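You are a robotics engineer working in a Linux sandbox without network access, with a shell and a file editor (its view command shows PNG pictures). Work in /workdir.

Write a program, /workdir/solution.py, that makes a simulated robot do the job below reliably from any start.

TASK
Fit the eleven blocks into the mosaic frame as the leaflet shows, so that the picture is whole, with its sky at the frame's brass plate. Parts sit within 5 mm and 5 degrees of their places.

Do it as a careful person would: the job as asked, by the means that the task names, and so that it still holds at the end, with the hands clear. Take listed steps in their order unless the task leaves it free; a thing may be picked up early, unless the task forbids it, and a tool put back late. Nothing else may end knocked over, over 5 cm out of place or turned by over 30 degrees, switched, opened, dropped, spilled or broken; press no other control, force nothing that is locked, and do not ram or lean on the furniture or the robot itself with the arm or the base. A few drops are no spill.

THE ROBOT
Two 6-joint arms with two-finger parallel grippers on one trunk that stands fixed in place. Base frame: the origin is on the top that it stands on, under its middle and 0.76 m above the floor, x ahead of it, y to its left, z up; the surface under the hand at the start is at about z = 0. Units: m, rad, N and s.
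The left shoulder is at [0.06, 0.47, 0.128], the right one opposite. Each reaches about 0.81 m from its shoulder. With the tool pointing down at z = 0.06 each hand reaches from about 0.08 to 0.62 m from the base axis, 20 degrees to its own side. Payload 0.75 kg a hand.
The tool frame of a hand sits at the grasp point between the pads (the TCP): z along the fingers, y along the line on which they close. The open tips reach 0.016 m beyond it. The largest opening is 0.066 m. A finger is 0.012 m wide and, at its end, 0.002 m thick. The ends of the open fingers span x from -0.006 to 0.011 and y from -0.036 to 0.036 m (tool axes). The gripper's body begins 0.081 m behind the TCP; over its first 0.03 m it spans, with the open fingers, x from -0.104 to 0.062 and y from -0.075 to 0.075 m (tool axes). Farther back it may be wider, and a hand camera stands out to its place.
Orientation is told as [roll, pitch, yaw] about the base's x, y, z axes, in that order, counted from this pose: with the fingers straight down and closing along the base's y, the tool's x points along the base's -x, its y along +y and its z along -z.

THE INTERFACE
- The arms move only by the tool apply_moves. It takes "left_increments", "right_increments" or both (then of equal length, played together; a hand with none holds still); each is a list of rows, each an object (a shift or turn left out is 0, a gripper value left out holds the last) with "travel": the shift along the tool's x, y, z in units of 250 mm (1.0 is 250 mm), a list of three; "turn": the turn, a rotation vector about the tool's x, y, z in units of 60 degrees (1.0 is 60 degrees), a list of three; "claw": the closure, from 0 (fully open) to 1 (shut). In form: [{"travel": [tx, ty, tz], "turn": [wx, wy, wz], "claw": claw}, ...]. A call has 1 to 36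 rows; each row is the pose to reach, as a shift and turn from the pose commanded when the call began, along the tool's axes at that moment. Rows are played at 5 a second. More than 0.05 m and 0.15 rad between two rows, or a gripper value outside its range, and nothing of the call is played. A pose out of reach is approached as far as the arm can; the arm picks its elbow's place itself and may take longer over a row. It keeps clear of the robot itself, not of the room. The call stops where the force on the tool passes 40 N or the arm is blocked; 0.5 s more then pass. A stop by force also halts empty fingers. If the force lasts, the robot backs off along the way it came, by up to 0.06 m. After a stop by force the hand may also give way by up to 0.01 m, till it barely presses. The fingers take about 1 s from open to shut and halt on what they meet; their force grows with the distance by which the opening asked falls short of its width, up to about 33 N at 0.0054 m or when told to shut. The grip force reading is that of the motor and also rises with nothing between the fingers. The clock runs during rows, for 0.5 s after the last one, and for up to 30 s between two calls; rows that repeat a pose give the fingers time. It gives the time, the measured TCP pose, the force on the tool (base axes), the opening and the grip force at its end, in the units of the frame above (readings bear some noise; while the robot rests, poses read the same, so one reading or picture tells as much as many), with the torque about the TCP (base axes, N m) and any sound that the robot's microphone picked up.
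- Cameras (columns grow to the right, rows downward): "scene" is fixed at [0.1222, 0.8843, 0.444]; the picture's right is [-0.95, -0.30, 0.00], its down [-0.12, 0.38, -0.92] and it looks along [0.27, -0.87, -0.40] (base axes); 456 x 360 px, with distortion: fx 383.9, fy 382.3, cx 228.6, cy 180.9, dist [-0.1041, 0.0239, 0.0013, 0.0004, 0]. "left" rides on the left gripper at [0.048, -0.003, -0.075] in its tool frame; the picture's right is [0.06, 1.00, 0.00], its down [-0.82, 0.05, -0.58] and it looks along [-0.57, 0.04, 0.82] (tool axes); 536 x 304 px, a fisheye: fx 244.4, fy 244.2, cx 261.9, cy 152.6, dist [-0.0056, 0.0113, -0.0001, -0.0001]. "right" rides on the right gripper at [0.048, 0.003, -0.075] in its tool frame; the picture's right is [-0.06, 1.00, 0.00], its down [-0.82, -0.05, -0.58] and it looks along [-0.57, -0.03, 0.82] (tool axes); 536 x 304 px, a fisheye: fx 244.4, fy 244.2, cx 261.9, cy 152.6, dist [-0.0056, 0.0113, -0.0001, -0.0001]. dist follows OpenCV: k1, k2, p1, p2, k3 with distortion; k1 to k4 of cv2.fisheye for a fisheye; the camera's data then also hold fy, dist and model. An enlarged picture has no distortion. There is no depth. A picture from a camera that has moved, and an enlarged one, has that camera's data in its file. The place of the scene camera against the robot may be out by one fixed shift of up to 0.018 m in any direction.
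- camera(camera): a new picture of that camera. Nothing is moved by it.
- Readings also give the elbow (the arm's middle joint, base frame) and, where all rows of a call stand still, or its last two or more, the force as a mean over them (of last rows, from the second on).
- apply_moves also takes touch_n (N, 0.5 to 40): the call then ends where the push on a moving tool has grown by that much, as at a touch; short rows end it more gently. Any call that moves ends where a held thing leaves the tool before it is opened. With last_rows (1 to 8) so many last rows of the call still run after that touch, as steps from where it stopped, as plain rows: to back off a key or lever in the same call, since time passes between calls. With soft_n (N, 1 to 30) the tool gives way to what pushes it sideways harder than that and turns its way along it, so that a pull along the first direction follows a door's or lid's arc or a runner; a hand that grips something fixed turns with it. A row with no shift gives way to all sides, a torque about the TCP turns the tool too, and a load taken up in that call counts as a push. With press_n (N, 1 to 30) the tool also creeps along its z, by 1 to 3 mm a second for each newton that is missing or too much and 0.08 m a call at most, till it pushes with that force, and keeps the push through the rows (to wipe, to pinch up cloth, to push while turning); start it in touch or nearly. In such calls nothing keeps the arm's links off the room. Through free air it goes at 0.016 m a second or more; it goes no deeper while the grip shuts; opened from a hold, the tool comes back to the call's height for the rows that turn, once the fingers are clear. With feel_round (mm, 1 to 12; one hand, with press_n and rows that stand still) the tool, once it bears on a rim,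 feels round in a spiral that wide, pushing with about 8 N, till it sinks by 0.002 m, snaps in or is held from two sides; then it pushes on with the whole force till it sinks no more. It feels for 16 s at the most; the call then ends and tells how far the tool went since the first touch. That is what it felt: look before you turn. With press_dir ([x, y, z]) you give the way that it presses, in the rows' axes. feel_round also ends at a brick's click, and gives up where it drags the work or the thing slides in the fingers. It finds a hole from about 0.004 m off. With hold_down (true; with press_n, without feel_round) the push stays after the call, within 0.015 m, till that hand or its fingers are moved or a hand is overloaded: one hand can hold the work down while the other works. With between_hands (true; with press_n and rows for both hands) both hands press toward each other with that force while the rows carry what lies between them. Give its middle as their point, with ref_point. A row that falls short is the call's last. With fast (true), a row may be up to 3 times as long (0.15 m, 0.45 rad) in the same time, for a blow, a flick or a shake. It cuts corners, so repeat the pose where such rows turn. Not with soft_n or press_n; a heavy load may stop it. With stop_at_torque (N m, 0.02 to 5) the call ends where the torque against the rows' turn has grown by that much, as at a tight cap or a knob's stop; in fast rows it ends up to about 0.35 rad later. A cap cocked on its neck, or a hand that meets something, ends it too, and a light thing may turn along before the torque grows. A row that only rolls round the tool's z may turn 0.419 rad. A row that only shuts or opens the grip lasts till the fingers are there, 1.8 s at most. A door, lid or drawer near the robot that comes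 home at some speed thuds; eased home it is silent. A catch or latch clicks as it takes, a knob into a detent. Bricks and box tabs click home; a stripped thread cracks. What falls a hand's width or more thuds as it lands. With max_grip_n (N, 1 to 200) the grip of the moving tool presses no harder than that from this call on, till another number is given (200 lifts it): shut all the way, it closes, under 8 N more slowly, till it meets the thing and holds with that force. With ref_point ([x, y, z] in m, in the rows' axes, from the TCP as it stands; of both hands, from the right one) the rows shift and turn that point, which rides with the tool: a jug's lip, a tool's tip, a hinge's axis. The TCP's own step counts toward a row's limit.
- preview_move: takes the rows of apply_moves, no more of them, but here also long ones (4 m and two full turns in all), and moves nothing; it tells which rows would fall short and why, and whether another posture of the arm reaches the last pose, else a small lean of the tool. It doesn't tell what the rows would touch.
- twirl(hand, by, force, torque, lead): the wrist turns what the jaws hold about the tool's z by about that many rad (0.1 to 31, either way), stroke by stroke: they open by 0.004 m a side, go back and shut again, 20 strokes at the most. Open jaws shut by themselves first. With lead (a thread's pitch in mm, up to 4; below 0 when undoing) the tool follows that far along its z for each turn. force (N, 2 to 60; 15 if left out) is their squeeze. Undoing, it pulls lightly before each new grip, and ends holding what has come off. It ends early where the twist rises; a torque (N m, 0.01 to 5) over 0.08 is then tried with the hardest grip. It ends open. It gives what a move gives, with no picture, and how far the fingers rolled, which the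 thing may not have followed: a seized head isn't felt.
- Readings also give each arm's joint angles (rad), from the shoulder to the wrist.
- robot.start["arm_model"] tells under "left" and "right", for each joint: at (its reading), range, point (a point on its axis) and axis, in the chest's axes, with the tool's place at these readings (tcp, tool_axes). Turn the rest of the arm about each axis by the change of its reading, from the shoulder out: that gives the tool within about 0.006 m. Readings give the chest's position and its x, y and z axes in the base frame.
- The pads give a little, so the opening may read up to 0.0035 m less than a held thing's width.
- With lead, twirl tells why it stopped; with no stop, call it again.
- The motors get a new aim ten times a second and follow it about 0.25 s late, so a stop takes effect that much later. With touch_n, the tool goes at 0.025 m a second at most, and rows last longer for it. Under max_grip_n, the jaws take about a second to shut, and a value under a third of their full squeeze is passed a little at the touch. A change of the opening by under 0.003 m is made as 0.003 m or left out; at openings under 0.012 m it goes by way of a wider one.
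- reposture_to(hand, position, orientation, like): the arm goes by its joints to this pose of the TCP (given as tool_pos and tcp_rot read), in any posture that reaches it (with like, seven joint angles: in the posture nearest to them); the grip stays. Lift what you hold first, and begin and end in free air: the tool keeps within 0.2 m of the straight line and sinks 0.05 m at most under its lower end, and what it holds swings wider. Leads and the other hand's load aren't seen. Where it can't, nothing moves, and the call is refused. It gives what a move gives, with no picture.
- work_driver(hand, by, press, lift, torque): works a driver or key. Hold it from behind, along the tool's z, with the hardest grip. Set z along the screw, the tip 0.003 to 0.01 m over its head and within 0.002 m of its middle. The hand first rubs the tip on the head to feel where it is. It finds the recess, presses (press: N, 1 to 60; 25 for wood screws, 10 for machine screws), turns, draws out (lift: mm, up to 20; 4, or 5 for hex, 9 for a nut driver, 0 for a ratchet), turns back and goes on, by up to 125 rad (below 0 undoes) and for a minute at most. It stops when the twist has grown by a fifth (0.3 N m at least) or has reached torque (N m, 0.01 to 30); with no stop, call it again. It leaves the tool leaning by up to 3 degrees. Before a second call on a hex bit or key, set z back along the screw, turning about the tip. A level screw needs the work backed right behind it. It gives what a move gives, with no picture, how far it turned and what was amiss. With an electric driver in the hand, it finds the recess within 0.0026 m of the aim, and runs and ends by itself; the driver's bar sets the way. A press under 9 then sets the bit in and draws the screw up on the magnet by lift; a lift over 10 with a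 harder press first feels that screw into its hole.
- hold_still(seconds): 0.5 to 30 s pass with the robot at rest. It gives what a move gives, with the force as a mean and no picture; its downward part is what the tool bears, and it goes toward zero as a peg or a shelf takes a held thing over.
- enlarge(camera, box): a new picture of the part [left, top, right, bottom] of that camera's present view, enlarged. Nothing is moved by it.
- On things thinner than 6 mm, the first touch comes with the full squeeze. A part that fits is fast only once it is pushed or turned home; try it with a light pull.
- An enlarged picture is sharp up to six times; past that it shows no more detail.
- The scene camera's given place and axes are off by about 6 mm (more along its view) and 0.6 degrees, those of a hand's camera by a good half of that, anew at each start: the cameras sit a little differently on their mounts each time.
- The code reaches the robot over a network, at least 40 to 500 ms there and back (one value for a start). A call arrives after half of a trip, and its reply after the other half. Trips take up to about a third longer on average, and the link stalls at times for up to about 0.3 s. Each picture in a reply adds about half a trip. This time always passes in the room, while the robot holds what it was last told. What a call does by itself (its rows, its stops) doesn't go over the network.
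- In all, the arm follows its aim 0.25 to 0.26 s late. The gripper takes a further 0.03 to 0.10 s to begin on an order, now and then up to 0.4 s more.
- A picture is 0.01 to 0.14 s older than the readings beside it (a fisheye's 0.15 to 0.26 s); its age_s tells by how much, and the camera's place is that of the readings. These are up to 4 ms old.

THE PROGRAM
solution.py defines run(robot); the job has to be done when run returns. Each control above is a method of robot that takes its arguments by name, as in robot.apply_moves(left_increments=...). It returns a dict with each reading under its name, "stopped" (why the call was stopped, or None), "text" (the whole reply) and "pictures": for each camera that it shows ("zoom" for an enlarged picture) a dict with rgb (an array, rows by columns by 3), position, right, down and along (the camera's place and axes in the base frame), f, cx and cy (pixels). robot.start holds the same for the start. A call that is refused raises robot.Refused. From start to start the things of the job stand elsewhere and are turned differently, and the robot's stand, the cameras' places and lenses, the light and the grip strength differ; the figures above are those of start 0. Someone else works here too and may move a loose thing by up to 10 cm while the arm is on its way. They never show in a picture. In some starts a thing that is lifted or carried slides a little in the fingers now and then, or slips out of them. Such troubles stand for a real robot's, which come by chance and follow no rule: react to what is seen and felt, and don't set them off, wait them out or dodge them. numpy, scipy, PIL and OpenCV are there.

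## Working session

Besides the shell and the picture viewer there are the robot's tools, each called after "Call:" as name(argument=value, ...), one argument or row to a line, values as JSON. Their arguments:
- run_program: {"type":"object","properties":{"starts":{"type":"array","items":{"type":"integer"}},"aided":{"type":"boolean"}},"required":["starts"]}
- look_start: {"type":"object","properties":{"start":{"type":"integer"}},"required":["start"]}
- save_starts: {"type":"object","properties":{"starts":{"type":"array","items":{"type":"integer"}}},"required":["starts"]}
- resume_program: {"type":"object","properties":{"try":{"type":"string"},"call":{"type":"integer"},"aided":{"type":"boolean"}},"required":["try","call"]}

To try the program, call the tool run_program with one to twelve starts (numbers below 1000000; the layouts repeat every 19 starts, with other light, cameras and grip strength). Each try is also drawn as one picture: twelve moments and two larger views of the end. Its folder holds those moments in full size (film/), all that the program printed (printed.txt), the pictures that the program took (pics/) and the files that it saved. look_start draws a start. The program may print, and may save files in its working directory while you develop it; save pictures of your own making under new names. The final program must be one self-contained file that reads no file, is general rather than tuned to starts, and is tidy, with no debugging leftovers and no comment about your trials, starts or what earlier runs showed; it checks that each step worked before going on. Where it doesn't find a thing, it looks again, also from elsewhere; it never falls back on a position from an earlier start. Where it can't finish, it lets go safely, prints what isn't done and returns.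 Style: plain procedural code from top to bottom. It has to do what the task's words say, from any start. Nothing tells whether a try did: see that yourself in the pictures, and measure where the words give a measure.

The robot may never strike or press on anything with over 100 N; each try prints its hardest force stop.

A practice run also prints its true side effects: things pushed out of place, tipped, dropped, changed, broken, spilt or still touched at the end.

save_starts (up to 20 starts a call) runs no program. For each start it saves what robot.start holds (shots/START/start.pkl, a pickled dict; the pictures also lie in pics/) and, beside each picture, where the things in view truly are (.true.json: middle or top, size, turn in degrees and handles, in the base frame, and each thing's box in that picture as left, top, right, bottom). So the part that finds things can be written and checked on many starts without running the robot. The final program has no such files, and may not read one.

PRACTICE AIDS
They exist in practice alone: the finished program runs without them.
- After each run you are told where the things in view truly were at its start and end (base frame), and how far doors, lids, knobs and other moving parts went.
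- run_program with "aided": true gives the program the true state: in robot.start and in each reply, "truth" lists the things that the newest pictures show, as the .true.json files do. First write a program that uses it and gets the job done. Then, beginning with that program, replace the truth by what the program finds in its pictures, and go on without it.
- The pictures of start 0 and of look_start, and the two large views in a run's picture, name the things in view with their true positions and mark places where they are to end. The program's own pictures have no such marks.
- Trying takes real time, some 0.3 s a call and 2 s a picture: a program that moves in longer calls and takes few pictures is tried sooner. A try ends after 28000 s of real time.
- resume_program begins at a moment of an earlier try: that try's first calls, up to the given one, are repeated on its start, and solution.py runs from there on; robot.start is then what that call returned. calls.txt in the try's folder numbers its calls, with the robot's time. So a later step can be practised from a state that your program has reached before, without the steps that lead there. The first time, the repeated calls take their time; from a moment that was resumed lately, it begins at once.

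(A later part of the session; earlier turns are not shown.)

Call:
run_program(
  starts=[235,254,242,261,241,243,267,286],
  aided=true,
)

```text
start 235: the program ran to its end; ended at 203 s after 76 calls; force stops 0; side effects: none; picture: runs/044_start235/film.png
truly, at the start (base frame, m): square mosaic block middle [0.266, -0.366, 0.019], turned -178.0 degrees; short mosaic block middle [0.398, -0.416, 0.015], turned 60.0 degrees; middling mosaic block middle [0.467, -0.276, 0.019], turned 178.0 degrees; corner mosaic block middle [0.247, -0.271, 0.019], turned -157.0 degrees; hook mosaic block middle [0.292, -0.185, 0.019], turned -89.0 degrees; tee mosaic block middle [0.425, 0.177, 0.019], turned -170.0 degrees; notched mosaic block middle [0.292, 0.273, 0.019], turned -88.0 degrees; thick mosaic block middle [0.408, -0.185, 0.019], turned 91.0 degrees; long mosaic block middle [0.324, 0.418, 0.017], turned 83.0 degrees; zigzag mosaic block middle [0.292, 0.185, 0.019], turned -92.0 degrees; boot mosaic block middle [0.417, 0.353, 0.019], turned 72.0 degrees; mosaic leaflet middle [0.555, 0.18, 0.143], turned -90.0 degrees; drying box door middle [0.501, -0.226, 0.127], turned to 0.0 degrees (shut 0.0, open 110.0); mosaic frame middle [0.35, 0.0, 0.021], turned -90.0 degrees; mosaic work board middle [0.35, 0.0, 0.008], turned -90.0 degrees; paint cup middle [0.42, 0.45, 0.03], turned -90.0 degrees
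truly, at the end (base frame, m): square mosaic block middle [0.266, -0.366, 0.019], turned -178.0 degrees; short mosaic block middle [0.398, -0.416, 0.015], turned 60.0 degrees; middling mosaic block middle [0.38, -0.296, 0.019], turned -150.0 degrees; corner mosaic block middle [0.247, -0.271, 0.019], turned -157.0 degrees; hook mosaic block middle [0.292, -0.185, 0.019], turned -89.0 degrees; tee mosaic block middle [0.425, 0.177, 0.019], turned -170.0 degrees; notched mosaic block middle [0.292, 0.273, 0.019], turned -88.0 degrees; thick mosaic block middle [0.408, -0.185, 0.019], turned 91.0 degrees; long mosaic block middle [0.324, 0.418, 0.017], turned 83.0 degrees; zigzag mosaic block middle [0.292, 0.185, 0.019], turned -92.0 degrees; boot mosaic block middle [0.417, 0.353, 0.019], turned 72.0 degrees; paint cup middle [0.42, 0.45, 0.03], turned -90.0 degrees; drying box plug middle [0.42, -0.598, 0.16], turned 180.0 degrees; drying box knob middle [0.494, -0.404, 0.08], turned to -35.0 degrees (shut -35.0, open 35.0); drying box door middle [0.501, -0.226, 0.127], turned to -0.0 degrees (shut 0.0, open 110.0); glue bowl middle [0.42, 0.565, 0.021], turned -90.0 degrees
truly, parts that move: drying box door turns from 0 (shut) to 110 (open) degrees: 0 at the start, 0 to 0 on the way, -0 at the end; drying box knob turns from -35 (shut) to 35 (open) degrees: -35 at the start, -35 to -35 on the way, -35 at the end
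Not done: the picture was not seen whole. Blocks not in place: square, short, middling, corner, tee, hook, thick, notched, zigzag, long, boot. Last trouble: none.
76 END  worst 0.0 mm 0.0 deg

start 254: the program ran to its end; ended at 183 s after 76 calls; force stops 0; side effects: none; picture: runs/044_start254/film.png
truly, at the start (base frame, m): square mosaic block middle [0.266, -0.366, 0.019], turned -178.0 degrees; short mosaic block middle [0.398, -0.416, 0.015], turned 60.0 degrees; middling mosaic block middle [0.467, -0.276, 0.019], turned 178.0 degrees; corner mosaic block middle [0.247, -0.271, 0.019], turned -157.0 degrees; hook mosaic block middle [0.292, -0.185, 0.019], turned -89.0 degrees; tee mosaic block middle [0.425, 0.177, 0.019], turned -170.0 degrees; notched mosaic block middle [0.292, 0.273, 0.019], turned -88.0 degrees; thick mosaic block middle [0.408, -0.185, 0.019], turned 91.0 degrees; long mosaic block middle [0.324, 0.418, 0.017], turned 83.0 degrees; zigzag mosaic block middle [0.292, 0.185, 0.019], turned -92.0 degrees; boot mosaic block middle [0.417, 0.353, 0.019], turned 72.0 degrees; drying box door middle [0.501, -0.226, 0.127], turned to 0.0 degrees (shut 0.0, open 110.0); mosaic frame middle [0.35, 0.0, 0.021], turned -90.0 degrees; mosaic work board middle [0.35, 0.0, 0.008], turned -90.0 degrees; mosaic leaflet middle [0.555, 0.18, 0.143], turned -90.0 degrees; drying box knob middle [0.494, -0.404, 0.08], turned to -35.0 degrees (shut -35.0, open 35.0)
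truly, at the end (base frame, m): square mosaic block middle [0.266, -0.366, 0.019], turned -178.0 degrees; short mosaic block middle [0.398, -0.416, 0.015], turned 60.0 degrees; middling mosaic block middle [0.378, -0.298, 0.019], turned -150.0 degrees; corner mosaic block middle [0.247, -0.271, 0.019], turned -157.0 degrees; hook mosaic block middle [0.292, -0.185, 0.019], turned -89.0 degrees; tee mosaic block middle [0.425, 0.177, 0.019], turned -170.0 degrees; notched mosaic block middle [0.292, 0.273, 0.019], turned -88.0 degrees; thick mosaic block middle [0.408, -0.185, 0.019], turned 91.0 degrees; long mosaic block middle [0.324, 0.418, 0.017], turned 83.0 degrees; zigzag mosaic block middle [0.292, 0.185, 0.019], turned -92.0 degrees; boot mosaic block middle [0.417, 0.353, 0.019], turned 72.0 degrees; paint cup middle [0.42, 0.45, 0.03], turned -90.0 degrees; drying box plug middle [0.42, -0.598, 0.16], turned 180.0 degrees; drying box knob middle [0.494, -0.404, 0.08], turned to -35.0 degrees (shut -35.0, open 35.0); drying box door middle [0.501, -0.226, 0.127], turned to -0.0 degrees (shut 0.0, open 110.0); glue bowl middle [0.42, 0.565, 0.021], turned -90.0 degrees
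truly, parts that move: drying box door turns from 0 (shut) to 110 (open) degrees: 0 at the start, 0 to 0 on the way, -0 at the end; drying box knob turns from -35 (shut) to 35 (open) degrees: -35 at the start, -35 to -35 on the way, -35 at the end
Not done: the picture was not seen whole. Blocks not in place: square, short, middling, corner, tee, hook, thick, notched, zigzag, long, boot. Last trouble: none.
76 END  worst 0.0 mm 0.0 deg

start 242: the program ran to its end; ended at 301 s after 104 calls; force stops 0; side effects: none; picture: runs/044_start242/film.png
truly, at the start (base frame, m): square mosaic block middle [0.22, -0.425, 0.017], turned 45.0 degrees; short mosaic block middle [0.319, -0.427, 0.019], turned 46.0 degrees; middling mosaic block middle [0.472, -0.379, 0.019], turned -161.0 degrees; corner mosaic block middle [0.273, -0.33, 0.019], turned 33.0 degrees; hook mosaic block middle [0.292, -0.235, 0.019], turned -89.0 degrees; tee mosaic block middle [0.395, 0.129, 0.019], turned 61.0 degrees; notched mosaic block middle [0.305, 0.25, 0.019], turned -171.0 degrees; thick mosaic block middle [0.436, -0.238, 0.019], turned 103.0 degrees; long mosaic block middle [0.314, 0.345, 0.019], turned 166.0 degrees; zigzag mosaic block middle [0.283, 0.136, 0.019], turned -2.0 degrees; boot mosaic block middle [0.408, 0.223, 0.019], turned 90.0 degrees; mosaic frame middle [0.35, -0.05, 0.021], turned -90.0 degrees; mosaic work board middle [0.35, -0.05, 0.008], turned -90.0 degrees; drying box door middle [0.501, -0.276, 0.127], turned to -0.0 degrees (shut 0.0, open 110.0); mosaic leaflet middle [0.555, 0.13, 0.143], turned -90.0 degrees; press screw middle [0.72, 0.119, 0.203], turned to 0.0 degrees (shut 0.0, open 1620.0)
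truly, at the end (base frame, m): square mosaic block middle [0.22, -0.425, 0.017], turned 45.0 degrees; short mosaic block middle [0.319, -0.427, 0.019], turned 46.0 degrees; middling mosaic block middle [0.381, -0.347, 0.019], turned -150.0 degrees; corner mosaic block middle [0.273, -0.33, 0.019], turned 33.0 degrees; hook mosaic block middle [0.292, -0.235, 0.019], turned -89.0 degrees; tee mosaic block middle [0.395, 0.129, 0.019], turned 61.0 degrees; notched mosaic block middle [0.305, 0.25, 0.019], turned -171.0 degrees; thick mosaic block middle [0.436, -0.238, 0.019], turned 103.0 degrees; long mosaic block middle [0.314, 0.345, 0.019], turned 166.0 degrees; zigzag mosaic block middle [0.283, 0.136, 0.019], turned -2.0 degrees; boot mosaic block middle [0.408, 0.223, 0.019], turned 90.0 degrees; paint cup middle [0.42, 0.4, 0.03], turned -90.0 degrees; drying box knob middle [0.494, -0.454, 0.08], turned to -35.0 degrees (shut -35.0, open 35.0); drying box door middle [0.501, -0.276, 0.127], turned to -0.0 degrees (shut 0.0, open 110.0); glue bowl middle [0.42, 0.515, 0.021], turned -90.0 degrees; drying box plug middle [0.42, -0.648, 0.16], turned 180.0 degrees
truly, parts that move: drying box door turns from 0 (shut) to 110 (open) degrees: -0 at the start, -0 to -0 on the way, -0 at the end; press screw turns from 0 (shut) to 1620 (open) degrees: 0 at the start, 0 to 0 on the way, 0 at the end; drying box knob turns from -35 (shut) to 35 (open) degrees: -35 at the start, -35 to -35 on the way, -35 at the end
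74 SETBACK the middling block lies differently than was thought
Not done: the picture was not seen whole. Blocks not in place: square, short, middling, corner, tee, hook, thick, notched, zigzag, long, boot. Last trouble: the middling block lies differently than was thought.
104 END  worst 0.0 mm 0.0 deg

start 261: the program ran to its end; ended at 299 s after 106 calls; force stops 0; side effects: none; picture: runs/044_start261/film.png
truly, at the start (base frame, m): square mosaic block middle [0.22, -0.425, 0.017], turned 45.0 degrees; short mosaic block middle [0.319, -0.427, 0.019], turned 46.0 degrees; middling mosaic block middle [0.472, -0.379, 0.019], turned -161.0 degrees; corner mosaic block middle [0.273, -0.33, 0.019], turned 33.0 degrees; hook mosaic block middle [0.292, -0.235, 0.019], turned -89.0 degrees; tee mosaic block middle [0.395, 0.129, 0.019], turned 61.0 degrees; notched mosaic block middle [0.305, 0.25, 0.019], turned -171.0 degrees; thick mosaic block middle [0.436, -0.238, 0.019], turned 103.0 degrees; long mosaic block middle [0.314, 0.345, 0.019], turned 166.0 degrees; zigzag mosaic block middle [0.283, 0.136, 0.019], turned -2.0 degrees; boot mosaic block middle [0.408, 0.223, 0.019], turned 90.0 degrees; mosaic leaflet middle [0.555, 0.13, 0.143], turned -90.0 degrees; mosaic frame middle [0.35, -0.05, 0.021], turned -90.0 degrees; mosaic work board middle [0.35, -0.05, 0.008], turned -90.0 degrees; drying box door middle [0.501, -0.276, 0.127], turned to -0.0 degrees (shut 0.0, open 110.0); paint cup middle [0.42, 0.4, 0.03], turned -90.0 degrees
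truly, at the end (base frame, m): square mosaic block middle [0.22, -0.425, 0.017], turned 45.0 degrees; short mosaic block middle [0.318, -0.428, 0.019], turned 46.0 degrees; middling mosaic block middle [0.373, -0.415, 0.019], turned -121.0 degrees; corner mosaic block middle [0.273, -0.33, 0.019], turned 33.0 degrees; hook mosaic block middle [0.292, -0.235, 0.019], turned -89.0 degrees; tee mosaic block middle [0.395, 0.129, 0.019], turned 61.0 degrees; notched mosaic block middle [0.305, 0.25, 0.019], turned -171.0 degrees; thick mosaic block middle [0.436, -0.238, 0.019], turned 103.0 degrees; long mosaic block middle [0.314, 0.345, 0.019], turned 166.0 degrees; zigzag mosaic block middle [0.283, 0.136, 0.019], turned -2.0 degrees; boot mosaic block middle [0.408, 0.223, 0.019], turned 90.0 degrees; paint cup middle [0.42, 0.4, 0.03], turned -90.0 degrees; drying box knob middle [0.494, -0.454, 0.08], turned to -35.0 degrees (shut -35.0, open 35.0); drying box door middle [0.501, -0.276, 0.127], turned to -0.0 degrees (shut 0.0, open 110.0); glue bowl middle [0.42, 0.515, 0.021], turned -90.0 degrees; drying box plug middle [0.42, -0.648, 0.16], turned 180.0 degrees
truly, parts that move: drying box door turns from 0 (shut) to 110 (open) degrees: -0 at the start, -0 to -0 on the way, -0 at the end; drying box knob turns from -35 (shut) to 35 (open) degrees: -35 at the start, -35 to -35 on the way, -35 at the end
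67 SETBACK the middling block is not where it was
Not done: the picture was not seen whole. Blocks not in place: square, short, middling, corner, tee, hook, thick, notched, zigzag, long, boot. Last trouble: the middling block is not where it was.
106 END  worst 0.0 mm 0.0 deg

start 241: the program ran to its end; ended at 190 s after 77 calls; force stops 0; side effects: none; picture: runs/044_start241/film.png
truly, at the start (base frame, m): square mosaic block middle [0.28, -0.377, 0.019], turned -123.0 degrees; short mosaic block middle [0.397, -0.41, 0.017], turned 5.0 degrees; middling mosaic block middle [0.438, -0.276, 0.019], turned 4.0 degrees; corner mosaic block middle [0.135, -0.291, 0.01], turned 151.0 degrees; hook mosaic block middle [0.311, -0.205, 0.019], turned -158.0 degrees; tee mosaic block middle [0.396, 0.185, 0.019], turned -82.0 degrees; notched mosaic block middle [0.292, 0.273, 0.019], turned -88.0 degrees; thick mosaic block middle [0.408, -0.185, 0.019], turned 91.0 degrees; long mosaic block middle [0.327, 0.364, 0.019], turned -151.0 degrees; zigzag mosaic block middle [0.292, 0.185, 0.019], turned -92.0 degrees; boot mosaic block middle [0.408, 0.273, 0.019], turned 90.0 degrees; drying box door middle [0.501, -0.226, 0.127], turned to 0.0 degrees (shut 0.0, open 110.0); mosaic frame middle [0.35, 0.0, 0.021], turned -90.0 degrees; mosaic work board middle [0.35, 0.0, 0.008], turned -90.0 degrees; mosaic leaflet middle [0.555, 0.18, 0.143], turned -90.0 degrees; drying box knob middle [0.494, -0.404, 0.08], turned to -35.0 degrees (shut -35.0, open 35.0)
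truly, at the end (base frame, m): square mosaic block middle [0.28, -0.377, 0.019], turned -123.0 degrees; short mosaic block middle [0.397, -0.41, 0.017], turned 5.0 degrees; middling mosaic block middle [0.352, -0.296, 0.019], turned -30.0 degrees; corner mosaic block middle [0.135, -0.291, 0.01], turned 151.0 degrees; hook mosaic block middle [0.311, -0.205, 0.019], turned -158.0 degrees; tee mosaic block middle [0.396, 0.185, 0.019], turned -82.0 degrees; notched mosaic block middle [0.292, 0.273, 0.019], turned -88.0 degrees; thick mosaic block middle [0.408, -0.185, 0.019], turned 91.0 degrees; long mosaic block middle [0.327, 0.364, 0.019], turned -151.0 degrees; zigzag mosaic block middle [0.292, 0.185, 0.019], turned -92.0 degrees; boot mosaic block middle [0.408, 0.273, 0.019], turned 90.0 degrees; paint cup middle [0.42, 0.45, 0.03], turned -90.0 degrees; drying box plug middle [0.42, -0.598, 0.16], turned 180.0 degrees; drying box knob middle [0.494, -0.404, 0.08], turned to -35.0 degrees (shut -35.0, open 35.0); drying box door middle [0.501, -0.226, 0.127], turned to 0.0 degrees (shut 0.0, open 110.0); glue bowl middle [0.42, 0.565, 0.021], turned -90.0 degrees
truly, parts that move: drying box door turns from 0 (shut) to 110 (open) degrees: 0 at the start, 0 to 0 on the way, 0 at the end; drying box knob turns from -35 (shut) to 35 (open) degrees: -35 at the start, -35 to -35 on the way, -35 at the end
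Not done: the picture was not seen whole. Blocks not in place: square, short, middling, corner, tee, hook, thick, notched, zigzag, long, boot. Last trouble: none.
77 END  worst 0.0 mm 0.0 deg

start 243: the program ran to its end; ended at 193 s after 89 calls; force stops 0; side effects: none; picture: runs/044_start243/film.png
truly, at the start (base frame, m): square mosaic block middle [0.242, -0.541, 0.01], turned 180.0 degrees; short mosaic block middle [0.467, -0.431, 0.019], turned -88.0 degrees; middling mosaic block middle [0.408, -0.37, 0.019], turned 92.0 degrees; corner mosaic block middle [0.246, -0.396, 0.019], turned -112.0 degrees; hook mosaic block middle [0.292, -0.285, 0.019], turned -89.0 degrees; tee mosaic block middle [0.408, 0.085, 0.019], turned 89.0 degrees; notched mosaic block middle [0.292, 0.173, 0.019], turned -88.0 degrees; thick mosaic block middle [0.408, -0.285, 0.019], turned 91.0 degrees; long mosaic block middle [0.296, 0.272, 0.019], turned 81.0 degrees; zigzag mosaic block middle [0.271, 0.07, 0.019], turned 118.0 degrees; boot mosaic block middle [0.408, 0.173, 0.019], turned 90.0 degrees; drying box door middle [0.501, -0.326, 0.127], turned to -0.0 degrees (shut 0.0, open 110.0); mosaic frame middle [0.35, -0.1, 0.021], turned -90.0 degrees; mosaic work board middle [0.35, -0.1, 0.008], turned -90.0 degrees; mosaic leaflet middle [0.555, 0.08, 0.143], turned -90.0 degrees; drying box knob middle [0.494, -0.504, 0.08], turned to -35.0 degrees (shut -35.0, open 35.0)
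truly, at the end (base frame, m): square mosaic block middle [0.242, -0.541, 0.01], turned 180.0 degrees; short mosaic block middle [0.407, -0.066, 0.031], turned -90.0 degrees; middling mosaic block middle [0.408, -0.37, 0.019], turned 92.0 degrees; corner mosaic block middle [0.246, -0.396, 0.019], turned -112.0 degrees; hook mosaic block middle [0.292, -0.285, 0.019], turned -89.0 degrees; tee mosaic block middle [0.408, 0.085, 0.019], turned 89.0 degrees; notched mosaic block middle [0.292, 0.173, 0.019], turned -88.0 degrees; thick mosaic block middle [0.408, -0.285, 0.019], turned 91.0 degrees; long mosaic block middle [0.296, 0.272, 0.019], turned 81.0 degrees; zigzag mosaic block middle [0.271, 0.07, 0.019], turned 118.0 degrees; boot mosaic block middle [0.408, 0.173, 0.019], turned 90.0 degrees; drying box door middle [0.501, -0.326, 0.127], turned to -0.0 degrees (shut 0.0, open 110.0); paint cup middle [0.42, 0.35, 0.03], turned -90.0 degrees; glue bowl middle [0.42, 0.465, 0.021], turned -90.0 degrees; drying box knob middle [0.494, -0.504, 0.08], turned to -35.0 degrees (shut -35.0, open 35.0); bead jar lid middle [0.57, 0.36, 0.087], turned -90.0 degrees
truly, parts that move: drying box door turns from 0 (shut) to 110 (open) degrees: -0 at the start, -0 to -0 on the way, -0 at the end; drying box knob turns from -35 (shut) to 35 (open) degrees: -35 at the start, -35 to -35 on the way, -35 at the end
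43 SETBACK the right arm was stopped: stopped in row 5 (right hand): the held thing left the tool; the commanded pose is now the measured one
Not done: the picture was not seen whole. Blocks not in place: square, short, middling, corner, tee, hook, thick, notched, zigzag, long, boot. Last trouble: the right arm was stopped: stopped in row 5 (right hand): the held thing left the tool; the commanded pose is now the measured one.
89 END  worst 0.0 mm 0.0 deg

start 267: the program ran to its end; ended at 195 s after 73 calls; force stops 0; side effects: none; picture: runs/044_start267/film.png
truly, at the start (base frame, m): square mosaic block middle [0.279, -0.428, 0.015], turned 165.0 degrees; short mosaic block middle [0.365, -0.362, 0.019], turned -102.0 degrees; middling mosaic block middle [0.479, -0.317, 0.015], turned 0.0 degrees; corner mosaic block middle [0.267, -0.269, 0.019], turned -126.0 degrees; hook mosaic block middle [0.292, -0.185, 0.019], turned -89.0 degrees; tee mosaic block middle [0.419, 0.17, 0.019], turned 95.0 degrees; notched mosaic block middle [0.275, 0.28, 0.019], turned -67.0 degrees; thick mosaic block middle [0.431, -0.208, 0.019], turned 72.0 degrees; long mosaic block middle [0.269, 0.395, 0.019], turned 45.0 degrees; zigzag mosaic block middle [0.275, 0.176, 0.019], turned -65.0 degrees; boot mosaic block middle [0.408, 0.273, 0.019], turned 90.0 degrees; drying box door middle [0.501, -0.226, 0.127], turned to -0.0 degrees (shut 0.0, open 110.0); mosaic frame middle [0.35, 0.0, 0.021], turned -90.0 degrees; mosaic leaflet middle [0.555, 0.18, 0.143], turned -90.0 degrees; mosaic work board middle [0.35, 0.0, 0.008], turned -90.0 degrees; drying box knob middle [0.494, -0.404, 0.08], turned to -35.0 degrees (shut -35.0, open 35.0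)
truly, at the end (base frame, m): square mosaic block middle [0.279, -0.428, 0.015], turned 165.0 degrees; short mosaic block middle [0.365, -0.362, 0.019], turned -102.0 degrees; middling mosaic block middle [0.172, -0.121, 0.01], turned 120.0 degrees; corner mosaic block middle [0.267, -0.269, 0.019], turned -126.0 degrees; hook mosaic block middle [0.292, -0.185, 0.019], turned -89.0 degrees; tee mosaic block middle [0.419, 0.17, 0.019], turned 95.0 degrees; notched mosaic block middle [0.275, 0.28, 0.019], turned -67.0 degrees; thick mosaic block middle [0.431, -0.208, 0.019], turned 72.0 degrees; long mosaic block middle [0.269, 0.395, 0.019], turned 45.0 degrees; zigzag mosaic block middle [0.275, 0.176, 0.019], turned -65.0 degrees; boot mosaic block middle [0.408, 0.273, 0.019], turned 90.0 degrees; paint cup middle [0.42, 0.45, 0.03], turned -90.0 degrees; drying box knob middle [0.494, -0.404, 0.08], turned to -35.0 degrees (shut -35.0, open 35.0); drying box plug middle [0.42, -0.598, 0.16], turned 180.0 degrees; drying box door middle [0.501, -0.226, 0.127], turned to -0.0 degrees (shut 0.0, open 110.0); glue bowl middle [0.42, 0.565, 0.021], turned -90.0 degrees
truly, parts that move: drying box door turns from 0 (shut) to 110 (open) degrees: -0 at the start, -0 to -0 on the way, -0 at the end; drying box knob turns from -35 (shut) to 35 (open) degrees: -35 at the start, -35 to -35 on the way, -35 at the end
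Not done: the picture was not seen whole. Blocks not in place: square, short, middling, corner, tee, hook, thick, notched, zigzag, long, boot. Last trouble: none.
73 END  worst 0.0 mm 0.0 deg

start 286: the program ran to its end; ended at 297 s after 125 calls; force stops 0; side effects: none; picture: runs/044_start286/film.png
truly, at the start (base frame, m): square mosaic block middle [0.279, -0.428, 0.015], turned 165.0 degrees; short mosaic block middle [0.365, -0.362, 0.019], turned -102.0 degrees; middling mosaic block middle [0.479, -0.317, 0.015], turned 0.0 degrees; corner mosaic block middle [0.267, -0.269, 0.019], turned -126.0 degrees; hook mosaic block middle [0.292, -0.185, 0.019], turned -89.0 degrees; tee mosaic block middle [0.419, 0.17, 0.019], turned 95.0 degrees; notched mosaic block middle [0.275, 0.28, 0.019], turned -67.0 degrees; thick mosaic block middle [0.431, -0.208, 0.019], turned 72.0 degrees; long mosaic block middle [0.269, 0.395, 0.019], turned 45.0 degrees; zigzag mosaic block middle [0.275, 0.176, 0.019], turned -65.0 degrees; boot mosaic block middle [0.408, 0.273, 0.019], turned 90.0 degrees; mosaic frame middle [0.35, 0.0, 0.021], turned -90.0 degrees; mosaic leaflet middle [0.555, 0.18, 0.143], turned -90.0 degrees; mosaic work board middle [0.35, 0.0, 0.008], turned -90.0 degrees; drying box door middle [0.501, -0.226, 0.127], turned to -0.0 degrees (shut 0.0, open 110.0); paint cup middle [0.42, 0.45, 0.03], turned -90.0 degrees
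truly, at the end (base frame, m): square mosaic block middle [0.279, -0.428, 0.015], turned 165.0 degrees; short mosaic block middle [0.366, -0.362, 0.019], turned -102.0 degrees; middling mosaic block middle [0.171, -0.01, 0.01], turned 118.0 degrees; corner mosaic block middle [0.268, -0.269, 0.019], turned -126.0 degrees; hook mosaic block middle [0.293, -0.185, 0.019], turned -89.0 degrees; tee mosaic block middle [0.419, 0.17, 0.019], turned 95.0 degrees; notched mosaic block middle [0.275, 0.28, 0.019], turned -67.0 degrees; thick mosaic block middle [0.432, -0.208, 0.019], turned 72.0 degrees; long mosaic block middle [0.269, 0.395, 0.019], turned 45.0 degrees; zigzag mosaic block middle [0.275, 0.176, 0.019], turned -65.0 degrees; boot mosaic block middle [0.408, 0.273, 0.019], turned 90.0 degrees; paint cup middle [0.42, 0.45, 0.03], turned -90.0 degrees; drying box plug middle [0.42, -0.598, 0.16], turned 180.0 degrees; drying box knob middle [0.494, -0.404, 0.08], turned to -35.0 degrees (shut -35.0, open 35.0); drying box door middle [0.501, -0.226, 0.127], turned to -0.0 degrees (shut 0.0, open 110.0); glue bowl middle [0.42, 0.565, 0.021], turned -90.0 degrees
truly, parts that move: drying box door turns from 0 (shut) to 110 (open) degrees: -0 at the start, -0 to -0 on the way, -0 at the end; drying box knob turns from -35 (shut) to 35 (open) degrees: -35 at the start, -35 to -35 on the way, -35 at the end
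72 SETBACK the middling block lies differently than was thought
83 SETBACK the fingers did not get down beside the middling block
88 SETBACK out of the right arm's reach
95 SETBACK the middling block lies differently than was thought
Not done: the picture was not seen whole. Blocks not in place: square, short, middling, corner, tee, hook, thick, notched, zigzag, long, boot. Last trouble: the middling block lies differently than was thought.
125 END  worst 0.0 mm 0.0 deg
```

```bash
cd /workdir && for s in 235 254 242 261 241; do echo == $s; grep -v "inch\|found\|doubtful\|frame \|mount\|calibrated\|round" runs/044_start$s/say.txt | cut -c1-200; done
```

```text
== 235
48 142s   sight m 0.79 moved [2.2 -1.4 -0.5 -0.6 0.1 1.6] off [-0.5 -2.2 0.9] yaw -0.4 tilt 0.0/0
48 142s plan m right cost 4.27 at [-3.3 -2.3 -8.9] width 0.027 yaw 120 pitch -38 closing [-0.79 -0.55  0.26] open [53.8] draw 0.025 room [-2.8 -0.8] stage [30.0 -300.0 29.0 -0.0 -0.0 -2618.0]
50 159s   sight m 0.83 moved [-1.6 0.6 0.8 1.2 -1.2 2.2] off [-2.1 -1.5 1.7] yaw -0.3 tilt 0.1/0
52 162s   sight m 0.82 moved [0.7 -0.2 -0.3 -3.1 0.1 6.7] off [-1.4 -1.8 1.4] yaw 0.1 tilt 0.2/0
58 171s   at grip [-0.5 1.4 1.0 -4.2 3.1 3.8]
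59 175s   soft 0.03 [3.6 -4.5 -0.2] yaw 8.8 tilt 15.4/4
60 175s    [2.8 -4.2 -0.8] yaw 8.7 tilt 15.3/4
62 178s   drawn 0.027 [3.1 -5.4 -2.9] yaw -0.5 tilt 15.6/15
65 182s    load m 0.68 width 0.026 slid [-0.5 0.2 -4.2 7.0 48.3 -2.0] off [0.3 -3.7 -0.2] yaw -0.5 tilt 14.6/15
67 185s    load m 0.73 width 0.026 slid [0.0 -0.2 -0.8 -4.1 24.1 -1.9] off [-1.3 -2.7 0.1] yaw 0.3 tilt 1.8/2
75 197s   sight m 0.87 moved [-1.7 1.7 0.7 0.2 0.1 3.4] off [-1.9 -1.6 1.3] yaw -0.2 tilt 0.1/0
76 203s END  worst 0.0 mm 0.0 deg
== 254
46 127s   sight m 0.83 moved [1.7 -1.8 0.8 -0.5 -43.0 -3.6] off [1.9 0.2 1.2] yaw -0.7 tilt 2.5/0
46 127s plan m right cost 4.57 at [-3.3 11.7 -8.9] width 0.027 yaw 120 pitch -38 closing [-0.79 -0.55  0.26] open [53.8] draw 0.025 room [-0.0 -2.0] stage [30.0 -300.0 29.0 -0.0 -0.0 -2618.0]
48 144s   sight m 0.83 moved [1.0 -1.9 -0.2 0.9 43.1 7.6] off [2.5 -1.6 1.0] yaw -0.2 tilt 0.0/0
50 146s   sight m 0.85 moved [-0.1 -0.1 0.7 1.3 -1.0 -1.0] off [2.4 -1.7 1.7] yaw -0.3 tilt 0.1/0
58 156s   at grip [-0.7 1.3 -0.1 -3.6 4.8 2.4]
59 159s   soft 0.0285 [3.3 -1.6 -0.8] yaw 3.9 tilt 15.8/9
60 159s    [3.4 -2.4 -0.1] yaw 3.9 tilt 15.8/9
62 162s   drawn 0.027 [3.9 -2.2 -1.4] yaw -0.1 tilt 15.9/15
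65 165s    load m 0.73 width 0.0262 slid [-1.5 0.1 -2.1 2.1 68.6 -2.3] off [3.0 -1.7 1.1] yaw 0.6 tilt 14.8/15
67 167s    load m 0.79 width 0.0262 slid [-0.2 -0.1 -0.2 -4.1 10.9 1.9] off [2.5 -1.9 0.6] yaw 0.1 tilt 1.1/1
75 177s   sight m 0.87 moved [-0.1 0.1 0.7 -0.0 1.5 6.4] off [2.4 -1.5 1.0] yaw 0.2 tilt 0.1/0
76 182s END  worst 0.0 mm 0.0 deg
== 242
54 154s   sight m 0.76 moved [5.0 -1.7 -2.0 -3.1 3.6 9.5] off [-1.5 -3.8 0.9] yaw 0.1 tilt 3.5/5
54 154s stroke m right cost 1.87 spot [-3.7 -26.4 0.0] shift [-34.9 2.7 -1.0] axis [ 0.49 -0.41 -0.77] x [ 0.59 -0.49  0.64]
57 180s   sight m 0.66 moved [2.2 3.4 -0.1 -2.0 11.6 -9.7] off [0.6 -0.4 0.7] yaw -0.5 tilt 4.1/5
61 189s   pressed [2.4 -0.0 -1.0 -2.5 -15.0 -1.6] [0.1, -0.1, 9.3]
62 194s   dragged [-34.9 2.7 -1.0] [-26.9 6.5 -1.8 152.2 123.6 8.8] [-0.8, 0.6, 7.7]
66 200s   sight m 0.77 moved [25.4 -7.0 0.3 -19.0 -71.0 -171.6] off [0.8 -0.8 0.0] yaw -0.3 tilt 0.4/0
70 211s   sight m 0.75 moved [-0.7 -2.8 -0.6 -0.5 -47.7 -6.0] off [0.6 -3.6 -0.5] yaw -0.6 tilt 3.0/0
70 211s plan m right cost 3.33 at [-2.0 -7.5 -7.3] width 0.027 yaw 100 pitch -38 closing [-0.93 -0.25  0.26] open [40.1] draw 0.025 room [-0.7 2.4] stage [0.0 -300.0 29.0 0.0 0.0 3141.6]
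72 228s   sight m 0.76 moved [-1.7 1.3 -0.5 -1.6 52.3 -10.8] off [-1.6 -2.3 -1.1] yaw -1.2 tilt 0.2/0
74 231s   sight m 0.74 moved [0.6 -0.3 0.1 1.7 0.6 3.6] off [-0.9 -2.5 -1.0] yaw -1.0 tilt 0.3/0
74 231s SETBACK the middling block lies differently than was thought
78 238s   sight m 0.76 moved [1.3 -1.0 0.7 -0.7 -52.9 6.8] off [0.9 -3.5 -0.3] yaw -0.6 tilt 3.0/0
78 238s plan m right cost 3.37 at [-2.8 -15.3 -6.0] width 0.027 yaw -68 pitch 37 closing [ 0.9   0.42 -0.16] open [45.8] draw 0.025 room [-1.2 3.0] stage [30.0 -300.0 29.0 -0.0 -0.0 -2618.0]
81 260s   sight m 0.77 moved [0.6 2.5 1.3 -3.6 51.4 1.9] off [0.9 -1.0 1.0] yaw -0.5 tilt 0.1/0
83 263s   sight m 0.75 moved [0.4 -0.2 -1.1 0.2 0.6 0.7] off [1.3 -1.2 -0.1] yaw -0.5 tilt 0.0/0
86 268s   at grip [-1.0 -0.2 -0.9 -14.7 14.1 -9.1]
87 271s   soft 0.0296 [1.7 0.5 0.3] yaw 7.5 tilt 8.4/0
88 271s    [2.6 2.4 0.2] yaw 7.5 tilt 8.3/0
90 274s   drawn 0.027 [-0.3 1.3 -1.5] yaw 0.4 tilt 9.0/9
93 278s    load m 0.71 width 0.0262 slid [3.2 0.2 1.5 -3.1 -21.2 6.6] off [1.1 -1.2 -0.3] yaw -0.0 tilt 9.3/9
95 282s    load m 0.85 width 0.0262 slid [0.1 -0.0 0.1 -2.4 -9.8 -1.5] off [0.5 -0.4 -0.5] yaw -0.2 tilt 1.0/0
102 293s   sight m 0.88 moved [1.1 1.7 -1.3 -28.8 12.4 -4.0] off [0.1 -0.2 -1.4] yaw -0.1 tilt 1.6/0
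104 301s END  worst 0.0 mm 0.0 deg
== 261
36 100s   sight m 0.83 moved [0.8 4.5 -1.3 3.6 62.6 17.5] off [4.9 -1.3 0.4] yaw -0.1 tilt 3.7/5
36 100s stroke m right cost 1.9 spot [-2.8 -25.2 0.0] shift [-49.3 24.3 0.0] axis [ 0.56 -0.32 -0.77] x [ 0.66 -0.38  0.64]
39 129s   sight m 0.66 moved [-0.5 0.3 -1.7 -4.1 -63.1 -9.4] off [5.0 -1.0 -1.4] yaw -0.7 tilt 0.1/5
43 136s   pressed [4.5 0.6 2.0 3.9 -19.3 6.9] [-1.2, 0.5, 12.4]
45 143s   dragged [-49.3 24.3 0.0] [-49.6 23.4 -15.5 208.3 366.8 -0.6] [8.0, 3.5, -1.8]
49 147s   sight m 0.71 moved [36.5 -25.7 1.9 0.5 -0.7 -313.2] off [1.1 -1.4 0.5] yaw 0.4 tilt 0.0/0
53 158s   sight m 0.82 moved [3.9 0.1 -0.5 -0.5 -0.7 6.8] off [5.1 -1.3 0.0] yaw 0.8 tilt 0.1/0
53 158s stroke m right cost 1.87 spot [-3.5 -26.1 0.0] shift [-70.9 37.1 0.0] axis [ 0.56 -0.32 -0.77] x [ 0.66 -0.38  0.64]
56 186s   sight m 0.92 moved [-1.8 0.5 -0.8 1.6 -0.2 -3.2] off [3.3 -0.8 -0.8] yaw 0.6 tilt 0.1/0
60 193s   pressed [3.7 -0.1 1.5 0.9 -18.7 0.4] [-0.3, -0.6, 13.1]
63 204s   dragged [-70.9 37.1 0.0] [-69.6 35.8 -15.5 205.1 365.8 0.5] [6.7, 4.0, -3.1]
67 208s   sight m 0.46 moved [-104.1 94.7 3.1 -33.7 366.2 1715.9] off [-156.5 123.4 -1.2] yaw 107.8 tilt 18.6/90
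67 208s SETBACK the middling block is not where it was
79 235s plan m right cost 4.92 at [-5.0 -13.9 -10.0] width 0.02 yaw -76 pitch 0 closing [0.46 0.12 0.88] open [40.0] draw 0 room [7.1 5.9] stage [30.0 -360.0 29.0 -0.0 -0.0 -2094.4]
82 260s   sight m 0.99 moved [-0.7 4.1 -0.6 2.4 -0.1 -1.7] off [4.4 0.1 -1.7] yaw 0.1 tilt 90.9/90
84 263s   sight m 0.95 moved [-0.3 0.0 -0.4 2.6 0.0 1.6] off [4.1 0.1 -2.1] yaw 0.1 tilt 90.8/90
89 269s   at grip [-0.7 -0.5 0.4 -8.9 6.2 -8.0]
97 283s   before [8.9] [5.7 2.0 0.7] yaw 0.9 tilt 45.2/42
99 284s   opened [3.7 -1.0 1.7] yaw 0.9 tilt 45.2/27
101 286s   drawn [1.7 -5.0 6.7] yaw 0.9 tilt 45.2/0
106 299s END  worst 0.0 mm 0.0 deg
== 241
52 134s   sight m 0.85 moved [0.0 -3.2 2.1 -0.4 0.2 3.5] off [-0.7 -3.7 0.5] yaw 0.4 tilt 0.0/0
52 134s plan m right cost 2.48 at [2.1 1.0 -7.9] width 0.027 yaw 112 pitch 24 closing [-0.89 -0.41 -0.21] open [45.3] draw 0.025 room [11.2 3.0] stage [0.0 -300.0 29.0 0.0 0.0 -523.6]
55 158s   sight m 0.88 moved [-1.8 1.9 -2.0 0.1 0.2 5.4] off [-2.4 -1.8 -1.5] yaw 0.7 tilt 0.0/0
57 161s   sight m 0.9 moved [0.6 -0.2 0.3 -0.2 1.3 -4.4] off [-1.9 -2.0 -1.2] yaw 0.5 tilt 0.1/0
60 164s   at grip [0.9 0.0 0.5 1.2 -5.2 -4.4]
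61 167s   soft 0.0298 [-1.1 -0.7 -1.4] yaw 5.9 tilt 12.5/0
62 167s    [-1.9 1.2 -1.8] yaw 6.0 tilt 12.7/0
64 170s   drawn 0.0291 [-3.3 2.4 -1.8] yaw 3.0 tilt 12.8/2
67 173s    load m 0.77 width 0.0266 slid [3.9 -0.3 3.1 -99.7 -42.8 -28.1] off [-1.7 -1.4 -1.5] yaw -0.2 tilt 6.2/8
69 176s    load m 0.93 width 0.0262 slid [0.0 0.0 -0.0 12.1 0.7 4.0] off [-1.3 -1.9 -1.5] yaw 0.1 tilt 0.7/2
76 185s   sight m 0.89 moved [0.6 1.6 -2.2 0.5 -0.8 -2.5] off [-1.0 -1.9 -1.7] yaw -0.2 tilt 0.0/0
77 190s END  worst 0.0 mm 0.0 deg
```

```bash
cd /workdir && for s in 243 267 286; do echo == $s; grep -v "inch\|doubtful\|frame \|mount\|calibrated\|found [ScTkNZLBP]" runs/044_start$s/say.txt | cut -c1-200 | head -42; done
```

```text
== 243
20 45s found h 0.84 off [-2.9 1.6 2.7] yaw 1.5 tilt 0.0/0
20 45s found m 0.88 off [0.6 0.4 -1.4] yaw 0.3 tilt 0.0/0
31 88s   sight h 0.82 moved [3.3 -1.7 -1.1 0.1 -1.2 -16.4] off [0.4 -0.1 1.5] yaw 0.5 tilt 0.1/0
31 88s plan h right cost 2.92 at [0.1 -7.0 -7.8] width 0.027 yaw -84 pitch 36 closing [ 0.95 -0.    0.31] open [37.0] draw 0.025 room [4.5 3.0] stage [-30.0 -300.0 29.0 0.0 0.0 0.0]
35 107s   sight h 0.87 moved [1.1 -1.3 -0.1 -0.7 1.5 -10.0] off [1.5 -1.3 1.5] yaw -0.0 tilt 0.0/0
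37 109s   sight h 0.87 moved [-0.0 -0.1 0.4 -4.2 28.2 -9.3] off [1.2 -1.5 1.9] yaw -0.6 tilt 1.6/0
40 112s   at grip [-0.2 0.3 0.2 6.2 -6.7 1.0]
41 114s   soft 0.0291 [1.1 -1.0 1.6] yaw -0.4 tilt 17.9/3
42 114s    [0.4 -2.8 1.4] yaw -0.4 tilt 18.0/3
43 116s SETBACK the right arm was stopped: stopped in row 5 (right hand): the held thing left the tool; the commanded pose is now the measured one
50 130s   sight h 0.85 moved [-13.3 -5.7 -0.3 10.6 -26.9 464.5] off [1.2 -0.2 1.6] yaw 0.0 tilt 0.0/0
50 130s plan h right cost 1.58 at [-0.0 -21.0 -5.8] width 0.027 yaw -90 pitch 38 closing [ 1. -0.  0.] open [42.0] draw 0 room [10.9 7.5] stage None
53 141s   sight h 0.86 moved [2.0 -2.7 -0.1 0.8 -0.8 -9.4] off [3.2 -2.8 1.5] yaw -0.5 tilt 0.1/0
55 143s   sight h 0.84 moved [-0.0 -0.5 0.1 -0.0 0.6 6.8] off [3.1 -3.4 1.6] yaw -0.1 tilt 0.0/0
58 146s   at grip [-0.7 -0.5 -1.2 -3.4 -21.3 -4.6]
61 149s    load h 0.69 width 0.0263 slid [1.5 -1.0 1.7 44.0 10.8 -26.7] off [2.9 -2.2 0.7] yaw 0.7 tilt 1.1/1
66 166s    load h 0.81 width 0.0263 slid [0.1 0.1 -1.4 -6.0 -8.7 2.8] off [-0.4 -1.5 0.9] yaw 0.4 tilt 1.1/1
66 166s    NOW [3.4 -3.2 33.7 -12.9 -10.8 -12.4] off [-1.0 -0.2 1.7] yaw 0.3 tilt 1.0/1
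66 166s   entry [-0.0 -3.5 0.0] room [22.0] [1. 0. 0.]
68 167s    load h 0.82 width 0.0263 slid [0.1 -0.0 -0.4 -1.8 -6.0 -0.7] off [-1.1 0.3 2.0] yaw -0.3 tilt 0.9/0
68 167s    NOW [-0.3 -3.3 25.9 -17.1 2.8 -22.8] off [-1.1 0.2 1.9] yaw -0.3 tilt 1.0/0
68 167s   entry [-0.0 -3.5 0.0] room [22.0] [1. 0. 0.]
72 170s    load h 0.83 width 0.0263 slid [0.1 -0.0 -0.4 -0.1 -7.7 -0.7] off [-1.2 0.1 2.4] yaw 0.3 tilt 2.8/2
72 170s    NOW [2.2 -5.6 13.4 -40.7 -26.3 -10.4] off [-1.2 0.1 2.4] yaw 0.4 tilt 2.8/2
72 170s   rise [2.0]
79 177s    load h 0.84 width 0.0263 slid [0.0 0.0 -0.1 -2.2 -2.7 0.8] off [-1.6 -0.2 2.7] yaw -0.5 tilt 1.5/1
79 177s    NOW [1.4 -5.0 2.7 -17.4 -19.9 -7.3] off [-1.9 -0.2 2.7] yaw -0.4 tilt 1.5/1
87 185s   sight h 0.85 moved [-2.1 -2.3 3.3 -1.8 27.0 -14.8] off [-2.2 -0.8 3.3] yaw -0.0 tilt 1.6/0
89 193s END  worst 0.0 mm 0.0 deg
== 267
25 67s found h 0.89 off [-4.3 -1.4 1.0] yaw -0.4 tilt 0.0/0
35 96s round m 4 0.81 [-3.6 -2.6 0.2] yaw 0.8 tilt 33.4/33;
35 96s found m 0.81 off [-3.6 -2.6 0.2] yaw 0.8 tilt 33.4/33
43 129s plan m right cost 5.22 at [-5.0 14.0 -10.0] width 0.02 yaw 74 pitch 0 closing [-0.24  0.07 -0.97] open [28.0] draw 0 room [10.8 -2.6] stage [-180.0 -120.0 20.0 0.0 0.0 2094.4]
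46 140s   sight m 0.72 moved [3.5 1.2 0.7 -0.1 -2.4 3.0] off [-0.2 -1.5 0.8] yaw 1.0 tilt 33.2/33
48 144s   sight m 0.71 moved [-0.3 -0.1 0.6 -0.2 0.2 -1.4] off [-0.5 -1.6 1.4] yaw 0.9 tilt 33.3/33
55 155s   at grip [0.2 2.3 2.4 -4.7 3.8 -2.2]
64 175s   before [0.5] [-0.7 1.4 -0.9] yaw 3.4 tilt 45.3/43
66 177s   opened [-2.7 4.4 2.1] yaw 1.4 tilt 45.3/33
68 179s   drawn [-6.7 11.4 7.1] yaw 0.4 tilt 45.3/0
72 190s found m 0.86 off [-1.1 -0.1 1.2] yaw 0.4 tilt 0.0/0
73 195s END  worst 0.0 mm 0.0 deg
== 286
41 93s found h 0.89 off [-16.2 -7.2 20.8] yaw 0.2 tilt 0.0/0
51 119s round m 4 0.55 [-7.4 -24.4 7.8] yaw -0.0 tilt 33.7/33;
67 163s round m 4 0.48 [-14.3 -25.6 17.0] yaw 0.2 tilt 33.7/33;
67 163s plan m right cost 5.3 at [-5.0 27.5 -10.0] width 0.02 yaw 80 pitch 0 closing [-0.24  0.04 -0.97] open [37.5] draw 0 room [5.4 3.1] stage [-180.0 0.0 20.0 0.0 0.0 2094.4]
70 176s   sight m 0.58 moved [0.7 9.6 0.2 -0.0 0.6 -2.2] off [-14.8 -16.7 18.2] yaw -1.5 tilt 29.7/33
72 179s   sight m 0.73 moved [6.1 0.5 -4.9 -3.2 31.2 -7.4] off [-9.0 -16.2 13.4] yaw -1.9 tilt 31.5/33
72 179s SETBACK the middling block lies differently than was thought
73 182s plan m right cost 5.32 at [-5.0 27.5 -10.0] width 0.02 yaw 80 pitch 0 closing [-0.24  0.04 -0.97] open [37.5] draw 0 room [10.1 5.4] stage [-180.0 0.0 20.0 0.0 0.0 2094.4]
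75 187s   sight m 0.79 moved [-0.3 0.6 -0.0 0.1 -0.6 -0.4] off [-9.2 -15.6 13.4] yaw -2.0 tilt 31.4/33
77 190s   sight m 0.75 moved [0.2 -0.8 -0.0 -0.0 -0.1 0.7] off [-9.0 -16.3 13.3] yaw -1.9 tilt 31.4/33
83 198s   at grip [2.2 4.2 8.3 -2.3 -17.5 8.7]
83 198s SETBACK the fingers did not get down beside the middling block
84 199s plan m right cost 5.37 at [-5.0 27.5 -10.0] width 0.02 yaw -100 pitch 0 closing [ 0.24 -0.04  0.97] open [37.5] draw 0 room [2.9 5.3] stage [-180.0 0.0 20.0 0.0 0.0 2094.4]
88 216s   sight m 0.54 moved [-3.8 6.8 10.9 58.9 173.2 68.5] off [-19.1 -9.5 24.2] yaw 3.2 tilt 41.2/57
88 216s SETBACK out of the right arm's reach
89 220s plan m right cost 3.37 at [-5.0 14.1 -10.0] width 0.02 yaw 74 pitch 0 closing [ 0.  0. -1.] open [35.0] draw 0 room [14.7 7.5] stage [-180.0 0.0 20.0 0.0 0.0 2094.4]
93 235s   sight m 0.78 moved [10.6 -5.6 -10.8 -67.8 204.1 -80.5] off [-10.0 -15.0 14.9] yaw -2.9 tilt 53.0/57
95 238s   sight m 0.79 moved [-2.5 -5.1 -0.3 -0.3 -0.1 -1.8] off [-12.5 -20.0 14.6] yaw -3.0 tilt 53.0/57
95 238s SETBACK the middling block lies differently than was thought
96 241s plan m right cost 4.58 at [-5.0 27.7 -10.0] width 0.02 yaw 79 pitch 0 closing [ 0.  0. -1.] open [35.0] draw 0 room [9.7 7.5] stage [-180.0 0.0 20.0 0.0 0.0 2094.4]
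98 247s   sight m 0.79 moved [1.8 2.9 0.4 0.0 1.8 4.8] off [-10.7 -17.2 15.1] yaw -2.8 tilt 53.1/57
100 250s   sight m 0.77 moved [-0.4 -1.7 0.4 0.1 0.2 -0.8] off [-11.0 -18.9 15.5] yaw -2.8 tilt 53.1/57
106 257s   at grip [-1.8 2.4 1.3 3.0 -3.1 4.1]
115 275s   before [13.1] [-1.4 15.5 14.4] yaw 1.0 tilt 44.9/47
117 276s   opened [-4.4 21.5 17.4] yaw 2.0 tilt 44.9/17
119 278s   drawn [-6.4 24.5 20.4] yaw 2.0 tilt 44.9/0
124 292s found m 0.89 off [-2.9 -1.5 -2.0] yaw 0.3 tilt 0.0/0
125 297s END  worst 0.0 mm 0.0 deg
```

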